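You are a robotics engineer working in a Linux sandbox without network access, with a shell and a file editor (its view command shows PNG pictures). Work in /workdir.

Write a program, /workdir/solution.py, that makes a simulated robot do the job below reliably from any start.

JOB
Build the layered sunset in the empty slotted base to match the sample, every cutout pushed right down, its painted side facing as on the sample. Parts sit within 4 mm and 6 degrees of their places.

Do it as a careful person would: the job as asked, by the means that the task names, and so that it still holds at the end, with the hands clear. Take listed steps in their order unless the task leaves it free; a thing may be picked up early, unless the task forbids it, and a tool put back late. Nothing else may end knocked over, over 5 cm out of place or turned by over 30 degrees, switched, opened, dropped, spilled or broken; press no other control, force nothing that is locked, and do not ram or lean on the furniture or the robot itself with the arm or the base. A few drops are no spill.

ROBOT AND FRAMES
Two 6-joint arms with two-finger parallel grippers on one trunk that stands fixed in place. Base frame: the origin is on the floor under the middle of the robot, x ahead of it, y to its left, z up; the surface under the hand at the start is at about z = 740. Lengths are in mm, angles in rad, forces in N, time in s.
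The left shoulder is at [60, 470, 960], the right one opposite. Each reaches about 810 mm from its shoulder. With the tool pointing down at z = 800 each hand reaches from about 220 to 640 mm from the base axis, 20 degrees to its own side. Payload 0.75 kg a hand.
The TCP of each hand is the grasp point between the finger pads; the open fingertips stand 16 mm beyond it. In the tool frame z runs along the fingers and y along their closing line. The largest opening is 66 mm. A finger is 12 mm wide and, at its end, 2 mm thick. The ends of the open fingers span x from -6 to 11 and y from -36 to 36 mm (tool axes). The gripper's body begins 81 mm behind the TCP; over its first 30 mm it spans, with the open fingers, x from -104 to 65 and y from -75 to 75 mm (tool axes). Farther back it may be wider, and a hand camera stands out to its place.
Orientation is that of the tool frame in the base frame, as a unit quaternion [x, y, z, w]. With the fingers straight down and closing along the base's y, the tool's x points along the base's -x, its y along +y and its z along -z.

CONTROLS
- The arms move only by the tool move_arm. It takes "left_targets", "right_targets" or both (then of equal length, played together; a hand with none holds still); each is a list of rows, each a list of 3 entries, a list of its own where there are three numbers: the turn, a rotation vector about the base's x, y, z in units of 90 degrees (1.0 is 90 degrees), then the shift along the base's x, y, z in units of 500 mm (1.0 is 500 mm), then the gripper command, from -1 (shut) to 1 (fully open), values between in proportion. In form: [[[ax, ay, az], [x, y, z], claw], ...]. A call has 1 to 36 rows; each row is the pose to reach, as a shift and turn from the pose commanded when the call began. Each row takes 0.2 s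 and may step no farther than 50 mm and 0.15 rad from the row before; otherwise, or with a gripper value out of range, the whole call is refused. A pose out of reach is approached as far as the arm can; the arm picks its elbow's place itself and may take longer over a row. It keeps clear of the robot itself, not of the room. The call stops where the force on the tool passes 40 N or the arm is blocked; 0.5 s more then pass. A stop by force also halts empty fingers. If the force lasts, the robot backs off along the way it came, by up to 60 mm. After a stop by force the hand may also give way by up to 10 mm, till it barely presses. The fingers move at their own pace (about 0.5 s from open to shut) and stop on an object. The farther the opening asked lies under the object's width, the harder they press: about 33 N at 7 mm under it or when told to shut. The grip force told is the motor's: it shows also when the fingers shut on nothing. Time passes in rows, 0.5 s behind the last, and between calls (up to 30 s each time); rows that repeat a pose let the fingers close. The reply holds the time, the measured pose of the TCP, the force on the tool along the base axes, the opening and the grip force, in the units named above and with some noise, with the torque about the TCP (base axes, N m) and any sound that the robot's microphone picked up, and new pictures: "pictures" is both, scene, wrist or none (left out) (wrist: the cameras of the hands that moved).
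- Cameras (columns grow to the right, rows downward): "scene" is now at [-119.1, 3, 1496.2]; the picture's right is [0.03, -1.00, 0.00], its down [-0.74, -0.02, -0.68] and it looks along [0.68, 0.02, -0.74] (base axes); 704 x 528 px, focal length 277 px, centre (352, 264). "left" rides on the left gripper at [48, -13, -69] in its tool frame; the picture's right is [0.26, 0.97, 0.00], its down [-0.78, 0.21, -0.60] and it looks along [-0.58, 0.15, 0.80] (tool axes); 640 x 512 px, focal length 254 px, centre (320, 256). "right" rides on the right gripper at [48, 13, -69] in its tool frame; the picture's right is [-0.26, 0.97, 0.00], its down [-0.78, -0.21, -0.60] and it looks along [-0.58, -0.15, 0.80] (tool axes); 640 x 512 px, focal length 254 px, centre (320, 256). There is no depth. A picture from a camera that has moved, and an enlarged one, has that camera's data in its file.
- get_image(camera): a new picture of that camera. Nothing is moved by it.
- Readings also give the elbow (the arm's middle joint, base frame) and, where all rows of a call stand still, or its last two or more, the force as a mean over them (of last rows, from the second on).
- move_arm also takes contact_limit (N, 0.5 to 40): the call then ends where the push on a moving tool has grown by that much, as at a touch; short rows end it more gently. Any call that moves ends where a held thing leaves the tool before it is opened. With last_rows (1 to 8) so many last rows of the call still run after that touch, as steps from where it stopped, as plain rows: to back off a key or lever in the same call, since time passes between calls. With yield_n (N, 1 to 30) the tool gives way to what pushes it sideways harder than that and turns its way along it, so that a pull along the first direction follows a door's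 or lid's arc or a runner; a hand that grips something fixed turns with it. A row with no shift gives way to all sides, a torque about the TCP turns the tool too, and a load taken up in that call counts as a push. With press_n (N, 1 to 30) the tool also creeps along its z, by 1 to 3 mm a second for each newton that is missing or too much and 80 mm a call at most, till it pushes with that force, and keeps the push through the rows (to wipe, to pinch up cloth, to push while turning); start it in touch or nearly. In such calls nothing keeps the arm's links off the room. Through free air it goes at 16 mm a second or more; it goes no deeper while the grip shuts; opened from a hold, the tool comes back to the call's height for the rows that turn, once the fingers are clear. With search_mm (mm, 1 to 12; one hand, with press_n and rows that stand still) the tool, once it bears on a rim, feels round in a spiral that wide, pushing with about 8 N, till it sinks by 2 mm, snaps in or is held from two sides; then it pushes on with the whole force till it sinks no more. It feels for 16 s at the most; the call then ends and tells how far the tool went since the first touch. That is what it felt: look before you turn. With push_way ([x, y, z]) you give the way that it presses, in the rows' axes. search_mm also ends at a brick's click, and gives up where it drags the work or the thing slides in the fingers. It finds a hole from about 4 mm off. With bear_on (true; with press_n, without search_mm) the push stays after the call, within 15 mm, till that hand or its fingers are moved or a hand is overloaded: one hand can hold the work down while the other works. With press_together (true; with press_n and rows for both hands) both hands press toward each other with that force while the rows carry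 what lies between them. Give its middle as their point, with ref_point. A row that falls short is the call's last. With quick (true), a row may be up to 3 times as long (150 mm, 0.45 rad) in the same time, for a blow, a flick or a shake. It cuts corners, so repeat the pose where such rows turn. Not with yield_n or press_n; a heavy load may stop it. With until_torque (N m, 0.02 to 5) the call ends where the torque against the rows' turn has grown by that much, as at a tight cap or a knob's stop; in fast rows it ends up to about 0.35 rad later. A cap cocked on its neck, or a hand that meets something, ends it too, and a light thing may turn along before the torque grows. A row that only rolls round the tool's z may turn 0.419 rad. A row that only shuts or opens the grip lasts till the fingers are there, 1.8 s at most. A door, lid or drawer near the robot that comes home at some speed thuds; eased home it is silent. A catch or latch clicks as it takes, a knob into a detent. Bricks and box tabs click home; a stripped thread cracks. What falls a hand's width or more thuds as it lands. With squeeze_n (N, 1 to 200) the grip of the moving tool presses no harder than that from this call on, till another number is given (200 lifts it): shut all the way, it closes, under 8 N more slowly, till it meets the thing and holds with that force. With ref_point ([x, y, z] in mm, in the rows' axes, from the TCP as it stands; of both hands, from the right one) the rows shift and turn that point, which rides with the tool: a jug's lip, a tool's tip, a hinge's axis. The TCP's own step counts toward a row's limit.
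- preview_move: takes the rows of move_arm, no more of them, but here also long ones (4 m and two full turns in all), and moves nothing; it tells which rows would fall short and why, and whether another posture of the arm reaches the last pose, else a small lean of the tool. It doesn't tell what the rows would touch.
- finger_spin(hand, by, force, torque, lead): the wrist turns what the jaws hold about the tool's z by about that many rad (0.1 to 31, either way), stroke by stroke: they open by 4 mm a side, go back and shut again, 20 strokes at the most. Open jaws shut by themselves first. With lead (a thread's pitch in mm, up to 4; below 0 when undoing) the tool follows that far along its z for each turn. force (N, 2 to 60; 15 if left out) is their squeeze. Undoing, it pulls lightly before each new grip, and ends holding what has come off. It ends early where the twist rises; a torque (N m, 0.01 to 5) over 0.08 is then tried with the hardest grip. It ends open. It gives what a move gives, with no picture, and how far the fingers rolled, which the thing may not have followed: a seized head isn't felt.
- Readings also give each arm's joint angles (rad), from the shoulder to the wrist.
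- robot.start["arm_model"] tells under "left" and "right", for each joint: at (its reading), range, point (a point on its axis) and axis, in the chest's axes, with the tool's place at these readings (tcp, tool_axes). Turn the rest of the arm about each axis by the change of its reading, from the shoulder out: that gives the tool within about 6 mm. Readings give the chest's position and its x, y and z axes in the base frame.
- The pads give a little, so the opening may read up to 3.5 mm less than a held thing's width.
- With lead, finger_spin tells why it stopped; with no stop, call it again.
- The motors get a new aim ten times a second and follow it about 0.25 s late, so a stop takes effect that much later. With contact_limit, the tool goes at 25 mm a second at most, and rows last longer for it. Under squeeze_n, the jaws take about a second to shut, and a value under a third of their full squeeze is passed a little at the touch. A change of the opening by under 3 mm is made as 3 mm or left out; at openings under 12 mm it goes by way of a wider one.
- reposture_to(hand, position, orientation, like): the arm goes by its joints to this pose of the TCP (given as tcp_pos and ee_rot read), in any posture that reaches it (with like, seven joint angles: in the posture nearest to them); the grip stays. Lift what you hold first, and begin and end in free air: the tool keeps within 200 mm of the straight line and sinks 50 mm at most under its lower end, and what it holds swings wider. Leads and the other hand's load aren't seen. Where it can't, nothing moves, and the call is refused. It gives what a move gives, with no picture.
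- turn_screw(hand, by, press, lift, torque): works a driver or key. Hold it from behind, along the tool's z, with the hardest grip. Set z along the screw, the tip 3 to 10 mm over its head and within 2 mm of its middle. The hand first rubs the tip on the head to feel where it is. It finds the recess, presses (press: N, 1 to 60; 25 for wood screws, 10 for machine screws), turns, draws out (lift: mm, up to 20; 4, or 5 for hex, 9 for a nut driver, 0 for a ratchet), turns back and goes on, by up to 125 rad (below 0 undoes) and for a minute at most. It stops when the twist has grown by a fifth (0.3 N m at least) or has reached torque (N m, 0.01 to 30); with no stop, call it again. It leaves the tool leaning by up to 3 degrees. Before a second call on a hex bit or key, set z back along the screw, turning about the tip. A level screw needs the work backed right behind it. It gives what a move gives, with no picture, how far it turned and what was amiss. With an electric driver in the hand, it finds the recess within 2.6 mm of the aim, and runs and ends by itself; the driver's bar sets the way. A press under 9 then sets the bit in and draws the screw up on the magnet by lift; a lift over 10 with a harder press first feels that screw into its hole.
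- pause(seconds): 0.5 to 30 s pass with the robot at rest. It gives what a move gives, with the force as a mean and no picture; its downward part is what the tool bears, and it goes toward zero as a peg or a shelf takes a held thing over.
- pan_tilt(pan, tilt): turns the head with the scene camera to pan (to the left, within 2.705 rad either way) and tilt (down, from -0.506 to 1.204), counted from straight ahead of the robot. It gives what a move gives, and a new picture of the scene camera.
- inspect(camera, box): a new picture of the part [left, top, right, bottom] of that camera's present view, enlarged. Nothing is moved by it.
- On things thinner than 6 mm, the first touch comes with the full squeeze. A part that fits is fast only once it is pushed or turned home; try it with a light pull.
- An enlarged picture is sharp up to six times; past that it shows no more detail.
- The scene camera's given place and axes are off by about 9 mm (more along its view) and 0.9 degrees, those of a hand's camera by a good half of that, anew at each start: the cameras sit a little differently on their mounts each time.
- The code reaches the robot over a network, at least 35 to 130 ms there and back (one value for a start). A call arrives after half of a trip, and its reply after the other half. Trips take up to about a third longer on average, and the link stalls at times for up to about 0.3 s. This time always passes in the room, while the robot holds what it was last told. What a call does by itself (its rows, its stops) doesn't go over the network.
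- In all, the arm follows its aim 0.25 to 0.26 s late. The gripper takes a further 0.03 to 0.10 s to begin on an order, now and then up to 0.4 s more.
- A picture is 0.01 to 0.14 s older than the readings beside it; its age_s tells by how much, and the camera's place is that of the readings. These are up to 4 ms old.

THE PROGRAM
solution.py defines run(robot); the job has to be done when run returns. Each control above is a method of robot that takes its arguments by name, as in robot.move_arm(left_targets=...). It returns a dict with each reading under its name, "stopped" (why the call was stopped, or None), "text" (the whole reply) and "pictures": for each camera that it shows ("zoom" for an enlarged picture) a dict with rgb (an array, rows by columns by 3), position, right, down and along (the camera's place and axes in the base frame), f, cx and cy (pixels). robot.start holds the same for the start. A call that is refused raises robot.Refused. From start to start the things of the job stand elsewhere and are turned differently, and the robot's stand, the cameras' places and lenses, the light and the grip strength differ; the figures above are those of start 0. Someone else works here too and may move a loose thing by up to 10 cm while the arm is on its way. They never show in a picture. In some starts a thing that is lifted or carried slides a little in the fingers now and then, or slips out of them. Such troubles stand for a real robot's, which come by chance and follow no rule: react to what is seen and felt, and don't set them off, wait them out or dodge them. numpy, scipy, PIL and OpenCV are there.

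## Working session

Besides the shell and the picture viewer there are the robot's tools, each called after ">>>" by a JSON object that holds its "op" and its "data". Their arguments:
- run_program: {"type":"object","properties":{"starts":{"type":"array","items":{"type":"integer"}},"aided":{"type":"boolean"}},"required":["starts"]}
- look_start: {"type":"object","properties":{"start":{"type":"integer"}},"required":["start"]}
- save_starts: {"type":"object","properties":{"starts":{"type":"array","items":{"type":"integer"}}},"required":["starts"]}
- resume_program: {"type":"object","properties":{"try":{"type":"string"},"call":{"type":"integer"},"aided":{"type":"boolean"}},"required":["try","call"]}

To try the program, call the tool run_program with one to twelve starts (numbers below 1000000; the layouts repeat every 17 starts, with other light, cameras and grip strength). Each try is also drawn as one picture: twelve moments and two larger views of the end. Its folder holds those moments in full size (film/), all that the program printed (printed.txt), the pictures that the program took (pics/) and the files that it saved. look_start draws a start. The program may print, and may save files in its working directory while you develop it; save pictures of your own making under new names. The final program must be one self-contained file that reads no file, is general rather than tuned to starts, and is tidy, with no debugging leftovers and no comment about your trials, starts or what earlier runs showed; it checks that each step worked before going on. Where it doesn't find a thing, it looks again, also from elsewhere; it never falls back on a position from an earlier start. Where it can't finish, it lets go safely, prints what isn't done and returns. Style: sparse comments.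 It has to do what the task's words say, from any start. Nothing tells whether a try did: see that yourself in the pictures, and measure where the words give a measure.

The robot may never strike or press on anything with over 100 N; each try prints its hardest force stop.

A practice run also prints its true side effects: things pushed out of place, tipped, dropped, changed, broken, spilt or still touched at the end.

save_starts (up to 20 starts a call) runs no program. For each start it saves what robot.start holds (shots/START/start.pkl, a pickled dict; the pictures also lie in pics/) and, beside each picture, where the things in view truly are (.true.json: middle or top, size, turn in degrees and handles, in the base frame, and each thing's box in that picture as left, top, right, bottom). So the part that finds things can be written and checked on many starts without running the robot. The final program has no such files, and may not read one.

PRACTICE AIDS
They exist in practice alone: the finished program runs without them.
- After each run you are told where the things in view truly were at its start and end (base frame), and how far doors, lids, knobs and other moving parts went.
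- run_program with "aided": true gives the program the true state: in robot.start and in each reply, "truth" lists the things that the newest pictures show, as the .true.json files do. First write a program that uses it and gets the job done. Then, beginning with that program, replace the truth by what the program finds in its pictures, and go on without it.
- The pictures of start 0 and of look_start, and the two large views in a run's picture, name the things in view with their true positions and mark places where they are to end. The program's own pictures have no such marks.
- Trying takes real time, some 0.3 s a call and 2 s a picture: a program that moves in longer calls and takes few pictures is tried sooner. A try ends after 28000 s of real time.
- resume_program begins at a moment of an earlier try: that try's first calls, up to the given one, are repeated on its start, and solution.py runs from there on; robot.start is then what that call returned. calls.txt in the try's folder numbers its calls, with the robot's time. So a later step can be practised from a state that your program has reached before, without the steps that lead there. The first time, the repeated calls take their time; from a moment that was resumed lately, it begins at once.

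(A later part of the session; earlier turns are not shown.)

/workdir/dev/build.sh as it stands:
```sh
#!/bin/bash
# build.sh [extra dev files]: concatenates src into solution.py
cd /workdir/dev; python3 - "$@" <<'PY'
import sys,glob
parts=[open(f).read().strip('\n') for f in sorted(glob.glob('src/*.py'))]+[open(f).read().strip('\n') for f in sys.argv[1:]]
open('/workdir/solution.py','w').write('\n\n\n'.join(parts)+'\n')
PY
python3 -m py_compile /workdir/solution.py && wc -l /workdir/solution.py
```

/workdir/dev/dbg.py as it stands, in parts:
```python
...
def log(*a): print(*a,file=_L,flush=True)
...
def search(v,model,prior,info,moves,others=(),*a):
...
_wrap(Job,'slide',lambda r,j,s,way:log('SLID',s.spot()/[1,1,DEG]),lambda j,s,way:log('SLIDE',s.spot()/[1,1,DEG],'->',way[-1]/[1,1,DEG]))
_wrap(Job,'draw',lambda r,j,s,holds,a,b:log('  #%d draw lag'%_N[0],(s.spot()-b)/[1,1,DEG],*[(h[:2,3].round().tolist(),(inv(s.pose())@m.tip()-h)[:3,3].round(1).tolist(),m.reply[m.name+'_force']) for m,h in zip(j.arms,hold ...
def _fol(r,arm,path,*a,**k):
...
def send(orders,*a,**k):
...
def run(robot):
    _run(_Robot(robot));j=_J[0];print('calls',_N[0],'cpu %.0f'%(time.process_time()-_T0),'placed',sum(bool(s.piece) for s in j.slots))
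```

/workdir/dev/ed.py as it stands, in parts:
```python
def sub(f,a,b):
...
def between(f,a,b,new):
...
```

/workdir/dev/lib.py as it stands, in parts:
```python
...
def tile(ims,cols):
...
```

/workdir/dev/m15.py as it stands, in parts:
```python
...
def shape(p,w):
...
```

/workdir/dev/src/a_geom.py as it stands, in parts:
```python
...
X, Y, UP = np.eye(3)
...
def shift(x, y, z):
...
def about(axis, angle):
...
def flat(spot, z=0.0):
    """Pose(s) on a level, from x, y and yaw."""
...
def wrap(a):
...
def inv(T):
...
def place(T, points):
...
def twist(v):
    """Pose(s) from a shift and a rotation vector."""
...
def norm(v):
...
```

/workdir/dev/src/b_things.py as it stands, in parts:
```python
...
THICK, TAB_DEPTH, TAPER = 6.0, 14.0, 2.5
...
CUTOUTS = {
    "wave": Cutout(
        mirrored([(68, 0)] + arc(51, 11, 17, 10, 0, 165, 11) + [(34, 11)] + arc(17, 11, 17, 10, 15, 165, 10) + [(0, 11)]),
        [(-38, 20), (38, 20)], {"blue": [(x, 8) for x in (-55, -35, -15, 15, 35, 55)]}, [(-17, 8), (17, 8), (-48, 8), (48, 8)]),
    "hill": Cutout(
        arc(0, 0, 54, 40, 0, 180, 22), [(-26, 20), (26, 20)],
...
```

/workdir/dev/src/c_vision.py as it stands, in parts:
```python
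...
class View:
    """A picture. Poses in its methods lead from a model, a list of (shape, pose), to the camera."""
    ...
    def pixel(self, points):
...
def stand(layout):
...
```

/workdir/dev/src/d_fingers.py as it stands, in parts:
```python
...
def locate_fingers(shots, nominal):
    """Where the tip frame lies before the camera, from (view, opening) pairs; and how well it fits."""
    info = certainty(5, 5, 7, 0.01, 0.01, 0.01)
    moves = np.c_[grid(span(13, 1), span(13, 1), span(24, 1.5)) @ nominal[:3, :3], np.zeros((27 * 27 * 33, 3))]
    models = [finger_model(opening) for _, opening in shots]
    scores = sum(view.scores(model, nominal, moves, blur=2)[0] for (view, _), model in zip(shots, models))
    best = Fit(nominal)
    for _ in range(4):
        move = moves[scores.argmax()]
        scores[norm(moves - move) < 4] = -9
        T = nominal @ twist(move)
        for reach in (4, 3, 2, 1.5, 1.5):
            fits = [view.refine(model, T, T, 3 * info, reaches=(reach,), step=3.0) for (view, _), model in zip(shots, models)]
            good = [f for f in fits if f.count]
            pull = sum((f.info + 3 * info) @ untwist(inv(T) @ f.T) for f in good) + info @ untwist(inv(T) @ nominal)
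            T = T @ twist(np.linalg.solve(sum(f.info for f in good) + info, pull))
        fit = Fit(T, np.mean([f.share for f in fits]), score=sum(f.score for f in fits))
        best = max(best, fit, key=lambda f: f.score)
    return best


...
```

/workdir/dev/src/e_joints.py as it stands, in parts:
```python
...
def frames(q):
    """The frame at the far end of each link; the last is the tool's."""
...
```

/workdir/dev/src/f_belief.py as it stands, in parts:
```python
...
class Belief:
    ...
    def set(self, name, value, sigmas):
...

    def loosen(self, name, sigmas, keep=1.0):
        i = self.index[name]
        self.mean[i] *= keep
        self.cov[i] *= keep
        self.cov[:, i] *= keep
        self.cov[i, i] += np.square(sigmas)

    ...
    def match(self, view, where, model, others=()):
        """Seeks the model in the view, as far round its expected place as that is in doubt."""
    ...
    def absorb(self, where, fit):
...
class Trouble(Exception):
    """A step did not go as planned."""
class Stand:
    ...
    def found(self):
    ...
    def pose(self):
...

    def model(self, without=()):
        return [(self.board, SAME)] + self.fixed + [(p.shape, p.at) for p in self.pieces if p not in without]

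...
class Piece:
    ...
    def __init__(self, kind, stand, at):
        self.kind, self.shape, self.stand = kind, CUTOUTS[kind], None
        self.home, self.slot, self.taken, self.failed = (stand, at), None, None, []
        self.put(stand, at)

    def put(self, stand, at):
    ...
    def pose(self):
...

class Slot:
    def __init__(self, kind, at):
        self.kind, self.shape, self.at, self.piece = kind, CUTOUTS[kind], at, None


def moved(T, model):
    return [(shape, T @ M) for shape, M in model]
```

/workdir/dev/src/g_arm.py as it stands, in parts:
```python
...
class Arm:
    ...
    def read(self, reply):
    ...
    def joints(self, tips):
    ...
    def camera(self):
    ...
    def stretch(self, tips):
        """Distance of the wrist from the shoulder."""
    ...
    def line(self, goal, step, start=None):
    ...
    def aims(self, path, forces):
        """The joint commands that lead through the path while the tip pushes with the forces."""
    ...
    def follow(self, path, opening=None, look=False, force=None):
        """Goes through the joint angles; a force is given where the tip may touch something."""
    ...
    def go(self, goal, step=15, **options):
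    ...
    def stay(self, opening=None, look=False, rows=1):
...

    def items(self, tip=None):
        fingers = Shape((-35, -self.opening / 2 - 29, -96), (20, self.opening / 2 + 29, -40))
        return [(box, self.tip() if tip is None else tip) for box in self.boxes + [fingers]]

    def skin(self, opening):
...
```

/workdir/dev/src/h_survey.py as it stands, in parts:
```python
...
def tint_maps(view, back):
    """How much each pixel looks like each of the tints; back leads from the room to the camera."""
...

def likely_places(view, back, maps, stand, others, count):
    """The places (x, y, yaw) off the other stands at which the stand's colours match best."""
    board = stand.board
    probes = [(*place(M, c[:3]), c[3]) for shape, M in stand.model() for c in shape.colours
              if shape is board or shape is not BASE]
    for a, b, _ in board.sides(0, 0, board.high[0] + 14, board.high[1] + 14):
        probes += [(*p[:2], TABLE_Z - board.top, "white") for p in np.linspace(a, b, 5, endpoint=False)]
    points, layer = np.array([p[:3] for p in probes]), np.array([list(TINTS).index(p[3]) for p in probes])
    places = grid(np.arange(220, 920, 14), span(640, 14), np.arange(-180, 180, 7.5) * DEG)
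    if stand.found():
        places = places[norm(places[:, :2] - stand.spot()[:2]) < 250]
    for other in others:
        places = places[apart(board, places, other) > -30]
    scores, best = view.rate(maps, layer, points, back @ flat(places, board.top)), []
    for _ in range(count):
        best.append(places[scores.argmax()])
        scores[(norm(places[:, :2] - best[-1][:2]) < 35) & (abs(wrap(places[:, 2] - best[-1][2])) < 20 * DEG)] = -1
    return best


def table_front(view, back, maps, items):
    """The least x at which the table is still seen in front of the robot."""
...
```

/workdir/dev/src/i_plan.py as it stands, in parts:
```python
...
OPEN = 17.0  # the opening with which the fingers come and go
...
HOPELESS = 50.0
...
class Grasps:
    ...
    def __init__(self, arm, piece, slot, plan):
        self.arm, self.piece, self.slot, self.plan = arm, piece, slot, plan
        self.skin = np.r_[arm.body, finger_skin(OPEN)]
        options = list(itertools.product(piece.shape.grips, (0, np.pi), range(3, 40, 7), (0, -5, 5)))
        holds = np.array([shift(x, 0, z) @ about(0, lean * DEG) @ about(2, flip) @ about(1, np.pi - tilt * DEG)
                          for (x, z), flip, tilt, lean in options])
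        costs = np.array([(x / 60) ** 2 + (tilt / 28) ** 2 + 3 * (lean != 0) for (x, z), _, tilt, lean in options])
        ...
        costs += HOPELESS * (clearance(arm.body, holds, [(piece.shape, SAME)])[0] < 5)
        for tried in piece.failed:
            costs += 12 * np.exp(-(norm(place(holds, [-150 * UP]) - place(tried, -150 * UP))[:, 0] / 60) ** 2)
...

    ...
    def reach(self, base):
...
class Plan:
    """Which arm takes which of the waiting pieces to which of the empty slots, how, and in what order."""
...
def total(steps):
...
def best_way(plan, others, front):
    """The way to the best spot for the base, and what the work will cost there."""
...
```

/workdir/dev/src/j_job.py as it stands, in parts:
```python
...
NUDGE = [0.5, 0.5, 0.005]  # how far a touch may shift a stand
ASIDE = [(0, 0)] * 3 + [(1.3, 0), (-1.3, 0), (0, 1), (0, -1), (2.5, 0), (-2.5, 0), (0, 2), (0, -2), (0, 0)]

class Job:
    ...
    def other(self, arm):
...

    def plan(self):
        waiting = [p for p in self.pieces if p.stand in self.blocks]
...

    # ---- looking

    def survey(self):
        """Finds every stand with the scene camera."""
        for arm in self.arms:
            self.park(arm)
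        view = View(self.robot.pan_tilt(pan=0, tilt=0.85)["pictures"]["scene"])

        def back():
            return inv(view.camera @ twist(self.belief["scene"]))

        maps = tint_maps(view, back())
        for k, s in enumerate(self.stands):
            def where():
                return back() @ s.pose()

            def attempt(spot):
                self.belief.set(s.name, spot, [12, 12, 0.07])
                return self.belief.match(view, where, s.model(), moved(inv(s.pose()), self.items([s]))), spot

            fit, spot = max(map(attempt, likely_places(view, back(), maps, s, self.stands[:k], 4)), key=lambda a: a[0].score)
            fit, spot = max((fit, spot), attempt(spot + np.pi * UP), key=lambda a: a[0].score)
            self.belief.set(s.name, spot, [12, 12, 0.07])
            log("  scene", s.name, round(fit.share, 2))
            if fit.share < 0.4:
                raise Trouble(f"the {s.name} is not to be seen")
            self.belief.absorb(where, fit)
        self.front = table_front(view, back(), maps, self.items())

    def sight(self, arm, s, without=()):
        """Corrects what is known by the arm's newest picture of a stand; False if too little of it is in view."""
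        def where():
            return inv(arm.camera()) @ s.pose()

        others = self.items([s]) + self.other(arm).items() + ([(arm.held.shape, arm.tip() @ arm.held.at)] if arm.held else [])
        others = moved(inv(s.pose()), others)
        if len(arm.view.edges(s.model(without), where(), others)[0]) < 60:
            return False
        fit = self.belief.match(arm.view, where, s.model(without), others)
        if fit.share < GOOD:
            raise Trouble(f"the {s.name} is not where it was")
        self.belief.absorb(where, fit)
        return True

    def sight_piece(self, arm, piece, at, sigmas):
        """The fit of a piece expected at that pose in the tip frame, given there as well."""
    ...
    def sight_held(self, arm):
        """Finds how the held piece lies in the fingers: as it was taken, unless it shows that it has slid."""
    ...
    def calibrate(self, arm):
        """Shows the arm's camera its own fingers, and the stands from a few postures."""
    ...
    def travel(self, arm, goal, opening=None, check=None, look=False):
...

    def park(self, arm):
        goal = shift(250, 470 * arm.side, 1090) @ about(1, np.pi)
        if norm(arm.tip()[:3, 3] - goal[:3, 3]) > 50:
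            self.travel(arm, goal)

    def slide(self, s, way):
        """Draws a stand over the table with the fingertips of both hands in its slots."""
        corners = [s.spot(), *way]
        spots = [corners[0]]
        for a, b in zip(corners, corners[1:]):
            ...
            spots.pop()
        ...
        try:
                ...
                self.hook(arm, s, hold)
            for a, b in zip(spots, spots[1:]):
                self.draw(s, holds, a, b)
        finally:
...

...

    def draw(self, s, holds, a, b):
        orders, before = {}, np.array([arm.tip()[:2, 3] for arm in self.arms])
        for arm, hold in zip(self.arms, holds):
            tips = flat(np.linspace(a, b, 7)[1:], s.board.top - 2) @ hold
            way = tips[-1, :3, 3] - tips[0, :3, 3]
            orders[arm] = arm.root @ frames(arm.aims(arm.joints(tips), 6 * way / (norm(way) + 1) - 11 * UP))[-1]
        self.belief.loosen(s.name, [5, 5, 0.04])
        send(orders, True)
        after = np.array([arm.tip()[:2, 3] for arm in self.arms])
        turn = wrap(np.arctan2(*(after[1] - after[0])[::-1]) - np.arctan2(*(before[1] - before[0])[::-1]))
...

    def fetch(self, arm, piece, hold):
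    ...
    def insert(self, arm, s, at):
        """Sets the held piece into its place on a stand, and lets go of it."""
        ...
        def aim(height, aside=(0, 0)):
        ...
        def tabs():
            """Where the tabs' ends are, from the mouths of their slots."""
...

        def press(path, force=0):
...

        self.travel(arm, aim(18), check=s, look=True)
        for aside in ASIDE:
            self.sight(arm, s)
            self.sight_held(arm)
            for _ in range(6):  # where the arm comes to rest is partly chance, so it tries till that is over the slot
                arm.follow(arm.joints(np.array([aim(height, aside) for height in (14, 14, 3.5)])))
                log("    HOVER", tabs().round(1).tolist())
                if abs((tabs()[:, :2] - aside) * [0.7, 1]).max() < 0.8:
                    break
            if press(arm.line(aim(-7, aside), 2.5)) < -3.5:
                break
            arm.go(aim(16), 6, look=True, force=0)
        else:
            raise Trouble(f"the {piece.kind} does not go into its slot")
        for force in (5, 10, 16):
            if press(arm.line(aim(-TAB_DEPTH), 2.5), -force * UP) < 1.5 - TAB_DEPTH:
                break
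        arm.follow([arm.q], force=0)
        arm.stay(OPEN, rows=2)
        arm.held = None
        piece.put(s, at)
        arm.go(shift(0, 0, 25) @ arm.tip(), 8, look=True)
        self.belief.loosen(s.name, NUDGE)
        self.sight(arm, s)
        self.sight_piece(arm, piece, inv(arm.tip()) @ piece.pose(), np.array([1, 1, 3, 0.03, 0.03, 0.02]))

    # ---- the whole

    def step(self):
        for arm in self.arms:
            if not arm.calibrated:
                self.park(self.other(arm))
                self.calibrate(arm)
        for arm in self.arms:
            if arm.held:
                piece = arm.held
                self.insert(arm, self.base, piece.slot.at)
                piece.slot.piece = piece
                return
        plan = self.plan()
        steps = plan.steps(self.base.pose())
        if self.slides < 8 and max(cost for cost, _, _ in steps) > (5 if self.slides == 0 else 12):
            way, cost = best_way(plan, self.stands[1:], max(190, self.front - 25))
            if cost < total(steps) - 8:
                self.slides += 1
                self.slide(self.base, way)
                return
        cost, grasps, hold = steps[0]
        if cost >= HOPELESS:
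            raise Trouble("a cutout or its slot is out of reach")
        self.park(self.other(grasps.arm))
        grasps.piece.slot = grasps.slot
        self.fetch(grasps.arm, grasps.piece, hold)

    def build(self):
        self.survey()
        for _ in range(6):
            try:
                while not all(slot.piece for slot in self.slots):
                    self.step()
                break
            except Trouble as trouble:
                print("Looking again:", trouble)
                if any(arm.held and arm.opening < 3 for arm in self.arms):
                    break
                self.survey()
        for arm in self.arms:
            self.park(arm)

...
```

```bash
cd /workdir; for d in runs/027_* runs/028_*; do echo == $d; grep -E "SLID|draw lag|TROUB" $d/log.txt | tr -s ' ' | cut -c1-190; done | head -120
```

```text
== runs/027_start1
== runs/027_start2
SLIDE [478.1 81.6 -31.3] -> [338.1 -30.4 -61.3]
TROUBLE #21 the fingertips slid off the base
 #21 draw lag [13. 8.6 3.2] ([-75.0, 56.0], [-6.1, 0.0, -5.4], [4.3, 4.7, 7.4]) ([91.0, -52.0], [-8.8, -42.0, -22.5], [2.1, 1.6, -0.9])
SLID [467.8 71.5 -33.1]
SLIDE [467. 71.5 -33. ] -> [327. -26.5 -63. ]
TROUBLE #38 the fingertips slid off the base
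 #38 draw lag [14.4 8.9 3.8] ([-75.0, 56.0], [-6.8, -0.0, -5.6], [5.3, 5.0, 9.8]) ([91.0, -52.0], [-8.8, -42.7, -22.2], [2.0, 2.2, -1.4])
SLID [458.1 64. -34.2]
SLIDE [457.1 64.4 -33.8] -> [317.1 -5.6 -63.8]
 #55 draw lag [-0.8 -4. -0.7] ([-75.0, 56.0], [-10.3, 0.5, -5.4], [3.8, -2.7, 2.9]) ([91.0, -52.0], [-7.4, -0.9, -2.2], [8.2, 8.7, 5.9])
 #56 draw lag [-0.3 -6.3 -0.3] ([-75.0, 56.0], [-10.6, 0.2, -5.0], [3.0, -3.9, 2.9]) ([91.0, -52.0], [-5.9, -0.9, -2.2], [8.5, 7.6, 6.1])
 #57 draw lag [-0.1 -6.1 -0.1] ([-75.0, 56.0], [-10.6, -0.0, -4.8], [3.2, -1.7, 4.3]) ([91.0, -52.0], [-2.6, -0.9, -2.2], [7.5, 6.4, 4.5])
 #58 draw lag [-0.9 -4.9 -0.1] ([-75.0, 56.0], [-10.4, -0.0, -5.1], [2.9, 0.1, 6.4]) ([91.0, -52.0], [1.8, -0.9, -2.1], [7.6, 5.8, 5.7])
 #59 draw lag [-0.1 -2.9 0.5] ([-75.0, 56.0], [-9.9, 0.3, -5.7], [1.7, 0.4, 7.5]) ([91.0, -52.0], [3.0, -1.0, -2.1], [8.8, 5.0, 4.1])
 #60 draw lag [ 2.2 -0.7 0.3] ([-75.0, 56.0], [-9.8, 0.3, -5.8], [0.6, 6.8, 14.6]) ([91.0, -52.0], [4.3, -1.1, -1.9], [9.3, 5.6, 4.9])
SLID [319.2 -6.3 -63.5]
== runs/027_start3
SLIDE [376.9 -66.9 192.4] -> [334.9 -24.9 182.4]
TROUBLE #27 the base is not where it was
 #27 draw lag [ 0.9 1.2 -5. ] ([91.0, -52.0], [13.9, -9.0, -14.6], [-0.1, -2.4, -0.5]) ([-84.0, 53.0], [-11.3, 9.1, -2.3], [11.1, -0.9, 6.9])
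SLID [356.7 -44.7 182.4]
SLIDE [ 371.9 -61.3 -170.5] -> [ 329.9 -19.3 -180.5]
 #41 draw lag [ 8.4 -1.1 -2.9] ([90.0, -52.0], [8.9, -0.9, -1.6], [5.7, -11.0, 3.3]) ([-83.0, 53.0], [10.5, 0.8, -2.1], [4.4, -0.7, 9.1])
TROUBLE #42 the fingertips slid off the base
 #42 draw lag [17.5 -7.7 -1.6] ([90.0, -52.0], [18.1, -12.0, 0.0], [4.2, -5.3, 7.4]) ([-83.0, 53.0], [12.2, 1.0, -2.2], [11.0, 1.4, 4.0])
SLID [ 347.4 -27. -182.1]
== runs/027_start5
SLIDE [ 512.3 54.4 -173.8] -> [ 330.3 -1.6 -173.8]
 #24 draw lag [ 7.1 -0.1 3. ] ([-102.0, -55.0], [3.7, -0.5, -2.1], [7.1, -1.5, 6.0]) ([79.0, 52.0], [12.6, 0.8, -2.0], [9.8, 7.9, 4.5])
 #25 draw lag [ 9.6 -0.9 4.5] ([-102.0, -55.0], [3.7, -0.3, -2.1], [6.3, -1.4, 5.7]) ([79.0, 52.0], [11.9, 0.7, -2.0], [9.9, 5.1, 4.4])
 #26 draw lag [12.7 -1.2 4.3] ([-102.0, -55.0], [3.4, 0.1, -2.5], [7.5, -1.9, 4.7]) ([79.0, 52.0], [11.3, 0.6, -2.2], [9.5, 4.0, 5.7])
 #27 draw lag [11.1 -2. 4.2] ([-102.0, -55.0], [3.6, -0.2, -2.3], [7.1, -1.7, 5.2]) ([79.0, 52.0], [11.3, 0.6, -2.1], [9.1, 4.0, 4.4])
 #28 draw lag [10.2 -1.4 3.8] ([-102.0, -55.0], [3.7, -0.4, -2.2], [6.0, -1.1, 4.0]) ([79.0, 52.0], [11.4, 0.6, -2.2], [8.5, 3.1, 4.0])
 #29 draw lag [ 8.5 -2.3 3.6] ([-102.0, -55.0], [3.5, -0.0, -2.4], [5.0, -0.9, 5.3]) ([79.0, 52.0], [11.7, 0.7, -2.1], [8.1, 2.0, 3.5])
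SLID [ 338.8 -3.9 -170.2]
TROUBLE #194 the left arm has no clear way
TROUBLE #196 the left arm has no clear way
TROUBLE #197 the left arm has no clear way
TROUBLE #198 the left arm has no clear way
TROUBLE #199 the left arm has no clear way
TROUBLE #200 the left arm has no clear way
== runs/027_start6
SLIDE [452.2 77.3 -5.3] -> [396.2 35.3 -5.3]
TROUBLE #21 the fingertips slid off the base
 #21 draw lag [19.3 14. 1.4] ([84.0, 55.0], [-11.1, -0.5, -3.9], [11.5, -0.3, 5.2]) ([-96.0, -52.0], [-22.7, -26.1, -4.6], [3.6, 2.0, 9.4])
SLID [443.5 70.4 -3.9]
SLIDE [441.8 69. -3.8] -> [371.8 27. -3.8]
TROUBLE #28 the base is not where it was
SLID [441.8 68.9 -3.8]
SLIDE [526.7 35.2 -0.1] -> [372.7 35.2 -0.1]
 #45 draw lag [13. 1.3 4.7] ([82.0, 52.0], [-12.7, 0.5, -2.0], [13.1, -3.8, 5.4]) ([-46.0, 1.0], [-9.0, -2.2, -2.0], [9.2, 5.9, 6.4])
 #46 draw lag [22.7 1.2 8.6] ([82.0, 52.0], [-13.1, 0.4, -2.0], [10.1, -2.7, 9.0]) ([-46.0, 1.0], [-10.1, -2.8, -1.1], [11.2, 5.4, 6.5])
 #47 draw lag [26.9 1.1 11. ] ([82.0, 52.0], [-13.2, 0.4, -2.0], [7.6, 0.6, 9.2]) ([-46.0, 1.0], [-10.3, -0.5, -0.8], [11.9, 5.0, 6.6])
TROUBLE #48 the fingertips slid off the base
 #48 draw lag [37.9 3.6 13.2] ([82.0, 52.0], [-13.5, 0.5, -1.9], [13.6, -2.0, 6.6]) ([-46.0, 1.0], [-33.7, 10.8, 0.4], [4.6, 1.1, 11.0])
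SLID [410.6 38.7 13.1]
== runs/027_start7
SLIDE [ 401.6 37. -125.7] -> [ 331.6 37. -115.7]
 #21 draw lag [ 2.7 4.5 -0.4] ([-99.0, -52.0], [5.1, -1.2, -1.5], [6.6, -3.4, 3.3]) ([76.0, 57.0], [11.4, -0.5, -3.7], [6.1, 5.5, 5.9])
 #22 draw lag [ 3. 6. -0.5] ([-99.0, -52.0], [5.6, -1.2, -1.5], [5.6, -2.9, 3.1]) ([76.0, 57.0], [11.5, -0.6, -3.6], [5.4, 2.5, 6.6])
SLID [ 334.5 43. -116.2]
== runs/028_start10
SLIDE [423.8 2.6 -36.4] -> [311.8 -11.4 -66.4]
 #21 draw lag [-0.7 -5.9 0.4] ([-75.0, 56.0], [-11.5, 1.1, -4.1], [5.5, -7.2, 4.5]) ([93.0, -24.0], [-9.0, -1.1, -1.9], [7.8, 7.2, 5.9])
 #22 draw lag [-1. -9. 1.3] ([-75.0, 56.0], [-11.3, 0.9, -4.2], [4.6, -6.5, 4.7]) ([93.0, -24.0], [-7.9, -0.7, -2.1], [8.4, 6.6, 4.2])
 #23 draw lag [-2.6 -9.9 2.6] ([-75.0, 56.0], [-11.2, 0.5, -4.3], [4.8, -5.0, 4.2]) ([93.0, -24.0], [-5.9, -1.1, -2.0], [8.4, 5.2, 3.4])
 #24 draw lag [-2.7 -9.9 3.7] ([-75.0, 56.0], [-10.7, -1.0, -5.0], [2.9, -5.8, 5.0]) ([93.0, -24.0], [-5.1, -1.2, -1.7], [8.2, 4.3, 4.0])
SLID [309.1 -21.3 -62.7]
TROUBLE #103 the fingers do not get round the hill
TROUBLE #112 the fingers do not get round the hill
TROUBLE #122 the fingers do not get round the hill
TROUBLE #131 the fingers do not get round the hill
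TROUBLE #140 the fingers do not get round the hill
TROUBLE #149 the fingers do not get round the hill
== runs/028_start11
SLIDE [367.8 62.3 89.5] -> [269.8 -35.7 89.5]
 #21 draw lag [-2.1 4.5 -2.8] ([88.0, -31.0], [2.7, 0.3, -2.4], [3.3, 3.2, 8.2]) ([-96.0, -60.0], [-5.1, 1.0, -1.9], [5.7, 9.5, 4.8])
 #22 draw lag [ 2.2 8.4 -5. ] ([88.0, -31.0], [2.5, 0.1, -2.4], [3.4, 7.5, 15.3]) ([-96.0, -60.0], [-5.0, 1.3, -1.3], [6.3, 10.6, 4.3])
 #23 draw lag [ 1.6 7.3 -4.3] ([88.0, -31.0], [1.4, 0.2, -2.4], [4.2, 4.7, 12.2]) ([-96.0, -60.0], [-5.1, 1.2, -1.4], [6.7, 11.3, 3.0])
 #24 draw lag [ 3.1 4.9 -4.3] ([88.0, -31.0], [1.7, 0.1, -2.4], [5.3, 5.5, 12.6]) ([-96.0, -60.0], [-5.0, 1.0, -1.9], [5.2, 10.1, 1.3])
SLID [272.9 -30.8 85.2]
== runs/028_start12
TROUBLE #106 the base is not where it was
TROUBLE #113 the base is not where it was
TROUBLE #124 the base is not where it was
TROUBLE #134 the base is not where it was
TROUBLE #143 the base is not where it was
TROUBLE #154 the base is not where it was
== runs/028_start13
SLIDE [ 436.4 131.6 -183.5] -> [ 366.4 187.6 -163.5]
 #21 draw lag [ 3.1 -0.3 1.8] ([-102.0, -55.0], [4.8, -1.4, -2.4], [9.8, -7.7, 4.7]) ([79.0, 52.0], [6.0, 1.0, -2.0], [-0.1, -7.6, 14.7])
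 #22 draw lag [ 7.1 -0.1 3.5] ([-102.0, -55.0], [4.7, -1.2, -2.6], [9.1, -6.9, 5.4]) ([79.0, 52.0], [7.8, 0.8, -2.1], [0.4, -8.5, 14.8])
 #23 draw lag [9.8 0.4 4.9] ([-102.0, -55.0], [4.9, -1.1, -2.1], [8.0, -4.2, 4.1]) ([79.0, 52.0], [8.6, 0.4, -1.3], [1.9, -8.9, 16.5])
 #24 draw lag [12.4 0.2 6. ] ([-102.0, -55.0], [5.0, -1.2, -2.0], [9.1, -5.8, 3.3]) ([79.0, 52.0], [9.3, -1.2, -0.3], [0.4, -10.9, 17.6])
SLID [ 378.8 187.9 -157.4]
== runs/028_start14
SLIDE [ 495.1 28.6 -183.7] -> [ 369.1 42.6 -173.7]
TROUBLE #21 the fingertips slid off the base
 #21 draw lag [15.8 -5. 0.5] ([-102.0, -55.0], [19.0, -8.6, 0.7], [7.5, -4.6, 8.9]) ([77.0, 52.0], [12.5, 1.4, -1.2], [11.8, 9.4, 2.7])
SLID [ 479.4 27.1 -180.6]
SLIDE [ 476.4 24.3 -180.7] -> [ 378.4 24.3 -180.7]
TROUBLE #28 the base is not where it was
SLID [ 476.4 24.3 -180.7]
SLIDE [ 392.4 61.8 -180.4] -> [ 378.4 19.8 -180.4]
 #45 draw lag [5.5 2.4 3.4] ([-95.0, -25.0], [2.4, -0.3, -2.3], [-3.5, 10.3, 16.1]) ([78.0, 52.0], [12.4, 1.4, -1.4], [6.4, 13.2, 4.4])
 #46 draw lag [9.4 1.6 4.8] ([-95.0, -25.0], [3.2, 0.1, -2.1], [-4.6, 10.0, 16.8]) ([78.0, 52.0], [12.2, 1.3, -1.7], [6.8, 12.0, 3.6])
SLID [ 387.8 21.4 -175.5]
== runs/028_start15
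SLIDE [440. 126.5 -56.9] -> [286. 56.5 -86.9]
 #21 draw lag [ 1.8 -2.9 -1.5] ([-95.0, -58.0], [-4.6, -1.9, -1.1], [7.9, -1.7, 2.1]) ([49.0, 4.0], [5.8, 0.2, -2.4], [8.5, 7.9, 7.0])
 #22 draw lag [ 3.1 -2.2 -0.8] ([-95.0, -58.0], [-4.8, -2.1, -0.7], [5.7, -0.7, 3.3]) ([49.0, 4.0], [9.6, 0.3, -2.4], [8.3, 7.1, 6.1])
 #23 draw lag [1.7 1. 0.6] ([-95.0, -58.0], [-3.5, -1.2, -2.4], [5.0, -0.5, 6.0]) ([49.0, 4.0], [10.2, 0.2, -2.2], [8.0, 7.2, 6.1])
 #24 draw lag [3. 1.9 1. ] ([-95.0, -58.0], [-2.9, -1.0, -2.9], [7.1, -1.7, 6.7]) ([49.0, 4.0], [10.4, 0.1, -2.0], [9.1, 6.7, 6.2])
 #25 draw lag [13.8 6.9 3.2] ([-95.0, -58.0], [-2.7, -0.9, -3.0], [3.0, 1.1, 8.8]) ([49.0, 4.0], [10.7, -0.2, -1.7], [9.5, 6.8, 5.6])
SLID [325.5 75.2 -78.7]
TROUBLE #35 the fingers do not get round the wave
== runs/028_start16
SLIDE [ 356. -27.4 -154.5] -> [ 342. 0.6 -124.5]
```

```bash
cd /workdir/dev && cp -r src src_bak3 && python3 - <<'E'
from ed import *
sub('j','''ASIDE = [''','''GAZES = [(0, 0.85), (0.35, 0.95), (-0.35, 0.95), (0, 0.6)]  # pan and tilt of the head
ASIDE = [''')
between('j','    def survey(self):','    def sight(self','''    def survey(self):
        """Finds every stand with the scene camera, turning the head till it has."""
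        for arm in self.arms:
            self.park(arm)
        seen = []
        for pan, tilt in GAZES:
            view = View(self.robot.pan_tilt(pan=pan, tilt=tilt)["pictures"]["scene"])
            maps = tint_maps(view, self.back(view))
            for s in self.stands:
                if s not in seen and self.find(view, maps, s, seen):
                    seen.append(s)
            self.front = self.front or table_front(view, self.back(view), maps, self.items())
            if len(seen) == len(self.stands):
                return
        if unseen := [s.name for s in self.stands if s not in seen and not (s is self.sample and s.found())]:
            raise Trouble("not to be seen: " + ", ".join(unseen))

    def back(self, view):
        """From the room to the scene camera."""
        return inv(view.camera @ twist(self.belief["scene"]))

    def zoom(self, view, points):
        uv = view.pixel(place(self.back(view), points))
        box = np.r_[uv.min(0) - 6, uv.max(0) + 6].clip(0, np.tile(view.size, 2))
        return View(self.robot.inspect(camera="scene", box=box.astype(int).tolist())["pictures"]["zoom"])

    def find(self, view, maps, s, others):
        def where():
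            return self.back(view) @ s.pose()

        def attempt(spot):
            self.belief.set(s.name, spot, [12, 12, 0.07])
            return self.belief.match(view, where, s.model(), moved(inv(s.pose()), self.items([s]))), spot

        known, before = s.found(), self.belief.state()
        fit, spot = max(map(attempt, likely_places(view, self.back(view), maps, s, others)), key=lambda a: a[0].score)
        log("  scene", s.name, round(fit.share, 2))
        if fit.share < 0.4:
            self.belief.restore(before)
            return False
        self.belief.set(s.name, spot, [12, 12, 0.07])
        self.belief.absorb(where, fit)
        if not known and s is not self.sample:  # which way round it stands shows better from close up
            close, scores = self.zoom(view, place(s.pose(), s.board.skin(300))), []
            for _ in range(2):
                scores.append(self.belief.match(close, lambda: self.back(close) @ s.pose(), s.model()).score)
                s.turn_round()
            log("  flip", np.round(scores, 2).tolist())
            if scores[1] > scores[0]:
                s.turn_round()
        return True

''')
sub('f','''    def loosen(self''','''    def state(self):
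        return self.mean.copy(), self.cov.copy(), dict(self.index)

    def restore(self, state):
        self.mean, self.cov, self.index = state

    def loosen(self''')
sub('f','''    def model(self, without=()):''','''    def turn_round(self):
        self.belief.mean[self.belief.index[self.name][2]] = wrap(self.spot()[2] + np.pi)

    def model(self, without=()):''')
sub('h','stand, others, count):','stand, others):')
sub('h','for _ in range(count):','for _ in range(4):')
sub('h','''places[norm(places[:, :2] - stand.spot()[:2]) < 250]''','''places[(norm(places[:, :2] - stand.spot()[:2]) < 250) & (abs(wrap(places[:, 2] - stand.spot()[2])) < 1.2)]''')

sub('j','''    def park(self, arm):
        goal = shift(250, 470 * arm.side, 1090) @ about(1, np.pi)
        if norm(arm.tip()[:3, 3] - goal[:3, 3]) > 50:
            self.travel(arm, goal)
''','''    def park(self, arm):
        goal = shift(250, 470 * arm.side, 1090) @ about(1, np.pi)
        for _ in range(4):
            try:
                return self.travel(arm, goal) if norm(arm.tip()[:3, 3] - goal[:3, 3]) > 50 else None
            except Trouble:
                arm.back_off()
        raise Trouble(f"the {arm.name} arm cannot be drawn back")
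''')
sub('g','''    def items(self, tip=None):''','''    def back_off(self):
        """Lifts the hand a little, and towards the middle of the arm's reach."""
        tip = self.tip()
        inward = (self.root[:3, 3] - tip[:3, 3]) * [1, 1, 0] * (self.stretch(tip) - 450) / 4000
        send({self: [shift(*(inward + 30 * UP)) @ self.command]}, False)

    def items(self, tip=None):''')
between('j','    def draw(self','        self.belief.loosen(s.name, [5, 5, 0.04])','''    def draw(self, s, holds, a, b):
        orders, before = {}, np.array([arm.tip()[:2, 3] for arm in self.arms])
        for arm, hold in zip(self.arms, holds):
            slid = (inv(s.pose()) @ arm.tip() - hold)[:2, 3]
            tips = flat(np.linspace(s.spot(), b, 7), s.board.top) @ shift(*slid, -2) @ hold
            way = tips[-1, :3, 3] - tips[0, :3, 3]
            forces = np.outer(np.arange(7) > 0, 6 * way / (norm(way) + 1)) - 12 * UP
            orders[arm] = arm.root @ frames(arm.aims(arm.joints(tips), forces))[-1]
''')
sub('j','def draw(self, s, holds, a, b):','def draw(self, s, holds, spot):')
sub('j','np.linspace(s.spot(), b, 7)','np.linspace(s.spot(), spot, 7)')
sub('j','''            for a, b in zip(spots, spots[1:]):
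                self.draw(s, holds, a, b)''','''            for spot in spots[1:]:
                self.draw(s, holds, spot)''')
sub('dbg.py','lambda r,j,s,holds,a,b:','lambda r,j,s,holds,b:')
E
sed -n '/def slide/,/def hook/p' src/j_job.py
```

```text
    def slide(self, s, way):
        """Draws a stand over the table with the fingertips of both hands in its slots."""
        corners = [s.spot(), *way]
        spots = [corners[0]]
        for a, b in zip(corners, corners[1:]):
            spots += list(np.linspace(a, b, 2 + int(norm((b - a) * [1, 1, 150]) / 40))[1:])
        while not (holds := notches(self.arms, s, np.array(spots), self.items([s]))):
            spots.pop()
            if len(spots) < 2:
                raise Trouble(f"the hands find no hold on the {s.name}")
        for arm, hold in zip(self.arms, holds):
            self.travel(arm, s.pose() @ shift(0, 0, 15) @ hold, 0, check=s, look=True)
            self.sight(arm, s)
        try:
            for arm, hold in zip(self.arms, holds):
                self.hook(arm, s, hold)
            for spot in spots[1:]:
                self.draw(s, holds, spot)
        finally:
            for arm in self.arms:
                arm.go(shift(0, 0, 25) @ arm.tip(), 8, force=0)
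        self.belief.loosen(s.name, [3, 3, 0.03])

    def hook(self, arm, s, hold):
```

```bash
cd /workdir; python3 - <<'E'
import glob,re,numpy as np,collections
R=collections.defaultdict(list)
for d in sorted(glob.glob('runs/02[78]_*')):
    L=open(d+'/log.txt').read().split('\n')
    for i,l in enumerate(L):
        m=re.search(r'piece ([a-z ]+) (\d\.\d+) n(\d+) \[(.*)\]',l)
        if m and 'sight' in L[i-1] and (i+1>=len(L) or not ('piece' in L[i+1] or 'scores' in L[i+1])):
            R[m.group(1)].append([float(m.group(2)),int(m.group(3))]+[float(x) for x in m.group(4).split()])
np.set_printoptions(precision=2,suppress=True,linewidth=200)
for k,v in R.items():
    v=np.array(v);print('%-11s'%k,len(v),'share min %.2f med %.2f'%(v[:,0].min(),np.median(v[:,0])),'n',int(v[:,1].min()),'mean',v[:,2:].mean(0).round(1),'max',abs(v[:,2:]).max(0))
E
```

```text
short pine  14 share min 0.73 med 0.79 n 66 mean [ 0.  -0.1  0.5  0.1 -0.1 -0. ] max [0.4 0.2 0.9 0.3 0.5 0.6]
hill        13 share min 0.87 med 0.99 n 77 mean [-0.  -0.   1.5 -0.1  0.  -0. ] max [0.4 0.3 2.5 0.2 0.9 0.2]
mountain    13 share min 0.90 med 0.95 n 155 mean [ 0.2 -0.1  1.3 -0.1 -0.4 -0.1] max [1.3 0.3 2.5 0.2 1.4 0.4]
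sun         13 share min 0.79 med 0.90 n 102 mean [ 0.1  0.   0.9 -0.1 -0.   0. ] max [0.6 1.5 3.1 0.8 0.3 0.3]
cloud       24 share min 0.79 med 0.88 n 98 mean [ 0.2  0.1  0.6 -0.1 -0.   0. ] max [1.1 1.5 1.2 0.9 1.4 0.7]
wave        12 share min 0.86 med 0.95 n 61 mean [ 0.1 -0.   0.9  0.  -0.2 -0.1] max [0.5 0.3 1.7 0.4 0.7 0.3]
sailboat    11 share min 0.77 med 0.83 n 105 mean [ 0.2  0.   0.6 -0.2 -0.2  0. ] max [0.6 0.3 1.7 0.4 0.6 0.4]
lighthouse  13 share min 0.80 med 0.90 n 79 mean [-0.2 -0.   0.4 -0.  -0.5 -0.1] max [0.7 0.8 0.8 0.8 0.9 0.4]
sky         10 share min 0.78 med 0.93 n 139 mean [-0.1  0.   1.2  0.4  0.3  0.3] max [0.4 0.5 2.2 3.5 0.9 2.8]
tall pine   11 share min 0.69 med 0.82 n 92 mean [-0.1 -0.1  0.7  0.1 -0.1 -0.1] max [0.6 0.4 1.4 0.2 0.4 1.1]
```

```bash
cd /workdir/dev && python3 - <<'E'
from ed import *
between('j','        self.travel(arm, aim(18), check=s, look=True)','    # ---- the whole','''        self.travel(arm, aim(18), check=s, look=True)
        for aside in ASIDE:
            self.sight(arm, s)
            self.sight_held(arm)
            for _ in range(6):  # where the arm comes to rest is partly chance, so it tries till that is over the slot
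                arm.follow(arm.joints(np.array([aim(height, aside) for height in (14, 14, 3.5)])))
                log("    HOVER", tabs().round(1).tolist())
                if abs((tabs()[:, :2] - aside) * [0.7, 1]).max() < 0.8:
                    break
            high = press(arm.line(aim(-7, aside), 2.5))
            if high < -3.5:
                break
            low = tabs()[:, 2].min()
            felt = low - 0.3 if 1 < low < 6 else high if high < -1 else 0  # standing on the board tells its height
            piece.at, piece.taken = piece.at @ shift(0, 0, -felt), piece.taken @ shift(0, 0, -felt)
            arm.go(aim(16), 6, look=True, force=0)
        else:
            raise Trouble(f"the {piece.kind} does not go into its slot")
        for force in (5, 10, 16):
            if press(arm.line(aim(-TAB_DEPTH), 2.5), -force * UP) < 1.5 - TAB_DEPTH:
                break
        arm.follow([arm.q], force=0)
        arm.stay(OPEN, rows=2)
        arm.held, hold = None, inv(piece.at)
        piece.put(s, at)
        arm.go(shift(0, 0, 25) @ arm.tip(), 8, look=True)
        self.belief.loosen(s.name, NUDGE)
        self.push_home(arm, piece, hold)

    def push_home(self, arm, piece, hold):
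        """Looks whether the piece just let go sits right down, and if not pushes it once more."""
        for force in (16, 25, 0):
            self.sight(arm, piece.stand)
            at = inv(arm.tip()) @ piece.pose()
            fit = self.sight_piece(arm, piece, at, np.array([1, 1, 3, 0.03, 0.03, 0.02]))
            proud = place(inv(at) @ fit.T, [(x, 0, 0) for x, _ in piece.shape.tabs])[:, 2].max()
            log("    PROUD %.1f" % proud)
            piece.seated = fit.share > 0.45 and proud < 3.5
            if piece.seated or not force:
                return
            arm.go(piece.pose() @ hold, 6, force=0)
            arm.stay(0, rows=3)
            arm.follow([arm.q] * 2, force=-force * UP)
            arm.follow([arm.q], force=0)
            arm.stay(OPEN, rows=2)
            arm.go(shift(0, 0, 25) @ arm.tip(), 8, look=True)

''')
sub('f','''self.home, self.slot, self.taken, self.failed = (stand, at), None, None, []''','''self.home, self.slot, self.taken, self.failed, self.seated = (stand, at), None, None, [], True''')
between('f','class Slot:','def moved','''class Slot:
    def __init__(self, kind, at):
        self.kind, self.shape, self.at = kind, CUTOUTS[kind], at


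''')
between('j','    def plan(self):','    # ---- looking','''    def empty_slots(self):
        return [s for s in self.slots if not any(p.slot is s for p in self.base.pieces)]

    def plan(self):
        waiting = [p for p in self.pieces if p.stand in self.blocks]
        return Plan(self.arms, self.base, self.empty_slots(), waiting, self.items([self.base, *waiting]))

''')
between('j','    def step(self):',None,'''    def step(self):
        for arm in self.arms:
            if not arm.calibrated:
                self.park(self.other(arm))
                self.calibrate(arm)
        for arm in self.arms:
            if arm.held:
                return self.deliver(arm)
        plan = self.plan()
        steps = plan.steps(self.base.pose())
        if self.slides < 8 and max(cost for cost, _, _ in steps) > (5 if self.slides == 0 else 12):
            way, cost = best_way(plan, self.stands[1:], max(190, self.front - 25))
            if cost < total(steps) - 8:
                self.slides += 1
                return self.slide(self.base, way)
        cost, grasps, hold = steps[0]
        if cost >= HOPELESS:
            raise Trouble("a cutout or its slot is out of reach")
        self.park(self.other(grasps.arm))
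        piece = grasps.piece
        piece.slot, piece.tries = grasps.slot, 0
        piece.failed.append(hold)
        self.fetch(grasps.arm, piece, hold)

    def deliver(self, arm):
        """Takes the held piece to its slot; if that has failed twice, back to its block for another hold."""
        piece = arm.held
        piece.tries += 1
        self.insert(arm, *(piece.home if piece.tries % 4 in (3, 0) else (self.base, piece.slot.at)))

    def build(self):
        for _ in range(14):
            try:
                self.survey()
                while self.empty_slots():
                    self.step()
                break
            except (Trouble, self.robot.Refused) as trouble:
                print("Looking again:", trouble)
                if any(arm.held and arm.opening < 3 for arm in self.arms):
                    self.survey()
                    break
        for arm in self.arms:
            self.park(arm)


def run(robot):
    try:
        Job(robot).build()
    except Trouble as trouble:
        print("Not done:", trouble)
''')
sub('f','''self.home, self.slot, self.taken, self.failed, self.seated = (stand, at), None, None, [], True''','''self.home, self.slot, self.taken, self.seated = (stand, at), None, None, True
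        self.tried, self.tries = [], 0  # the holds taken on it, and the deliveries begun with the last''')
sub('j','piece.failed.append','piece.tried.append')
sub('i','in piece.failed','in piece.tried')
sub('dbg.py',"sum(bool(s.piece) for s in j.slots)","len(j.base.pieces),[p.kind for p in j.pieces if not p.seated]")
E
./build.sh dbg.py
```

```text
1655 /workdir/solution.py
```

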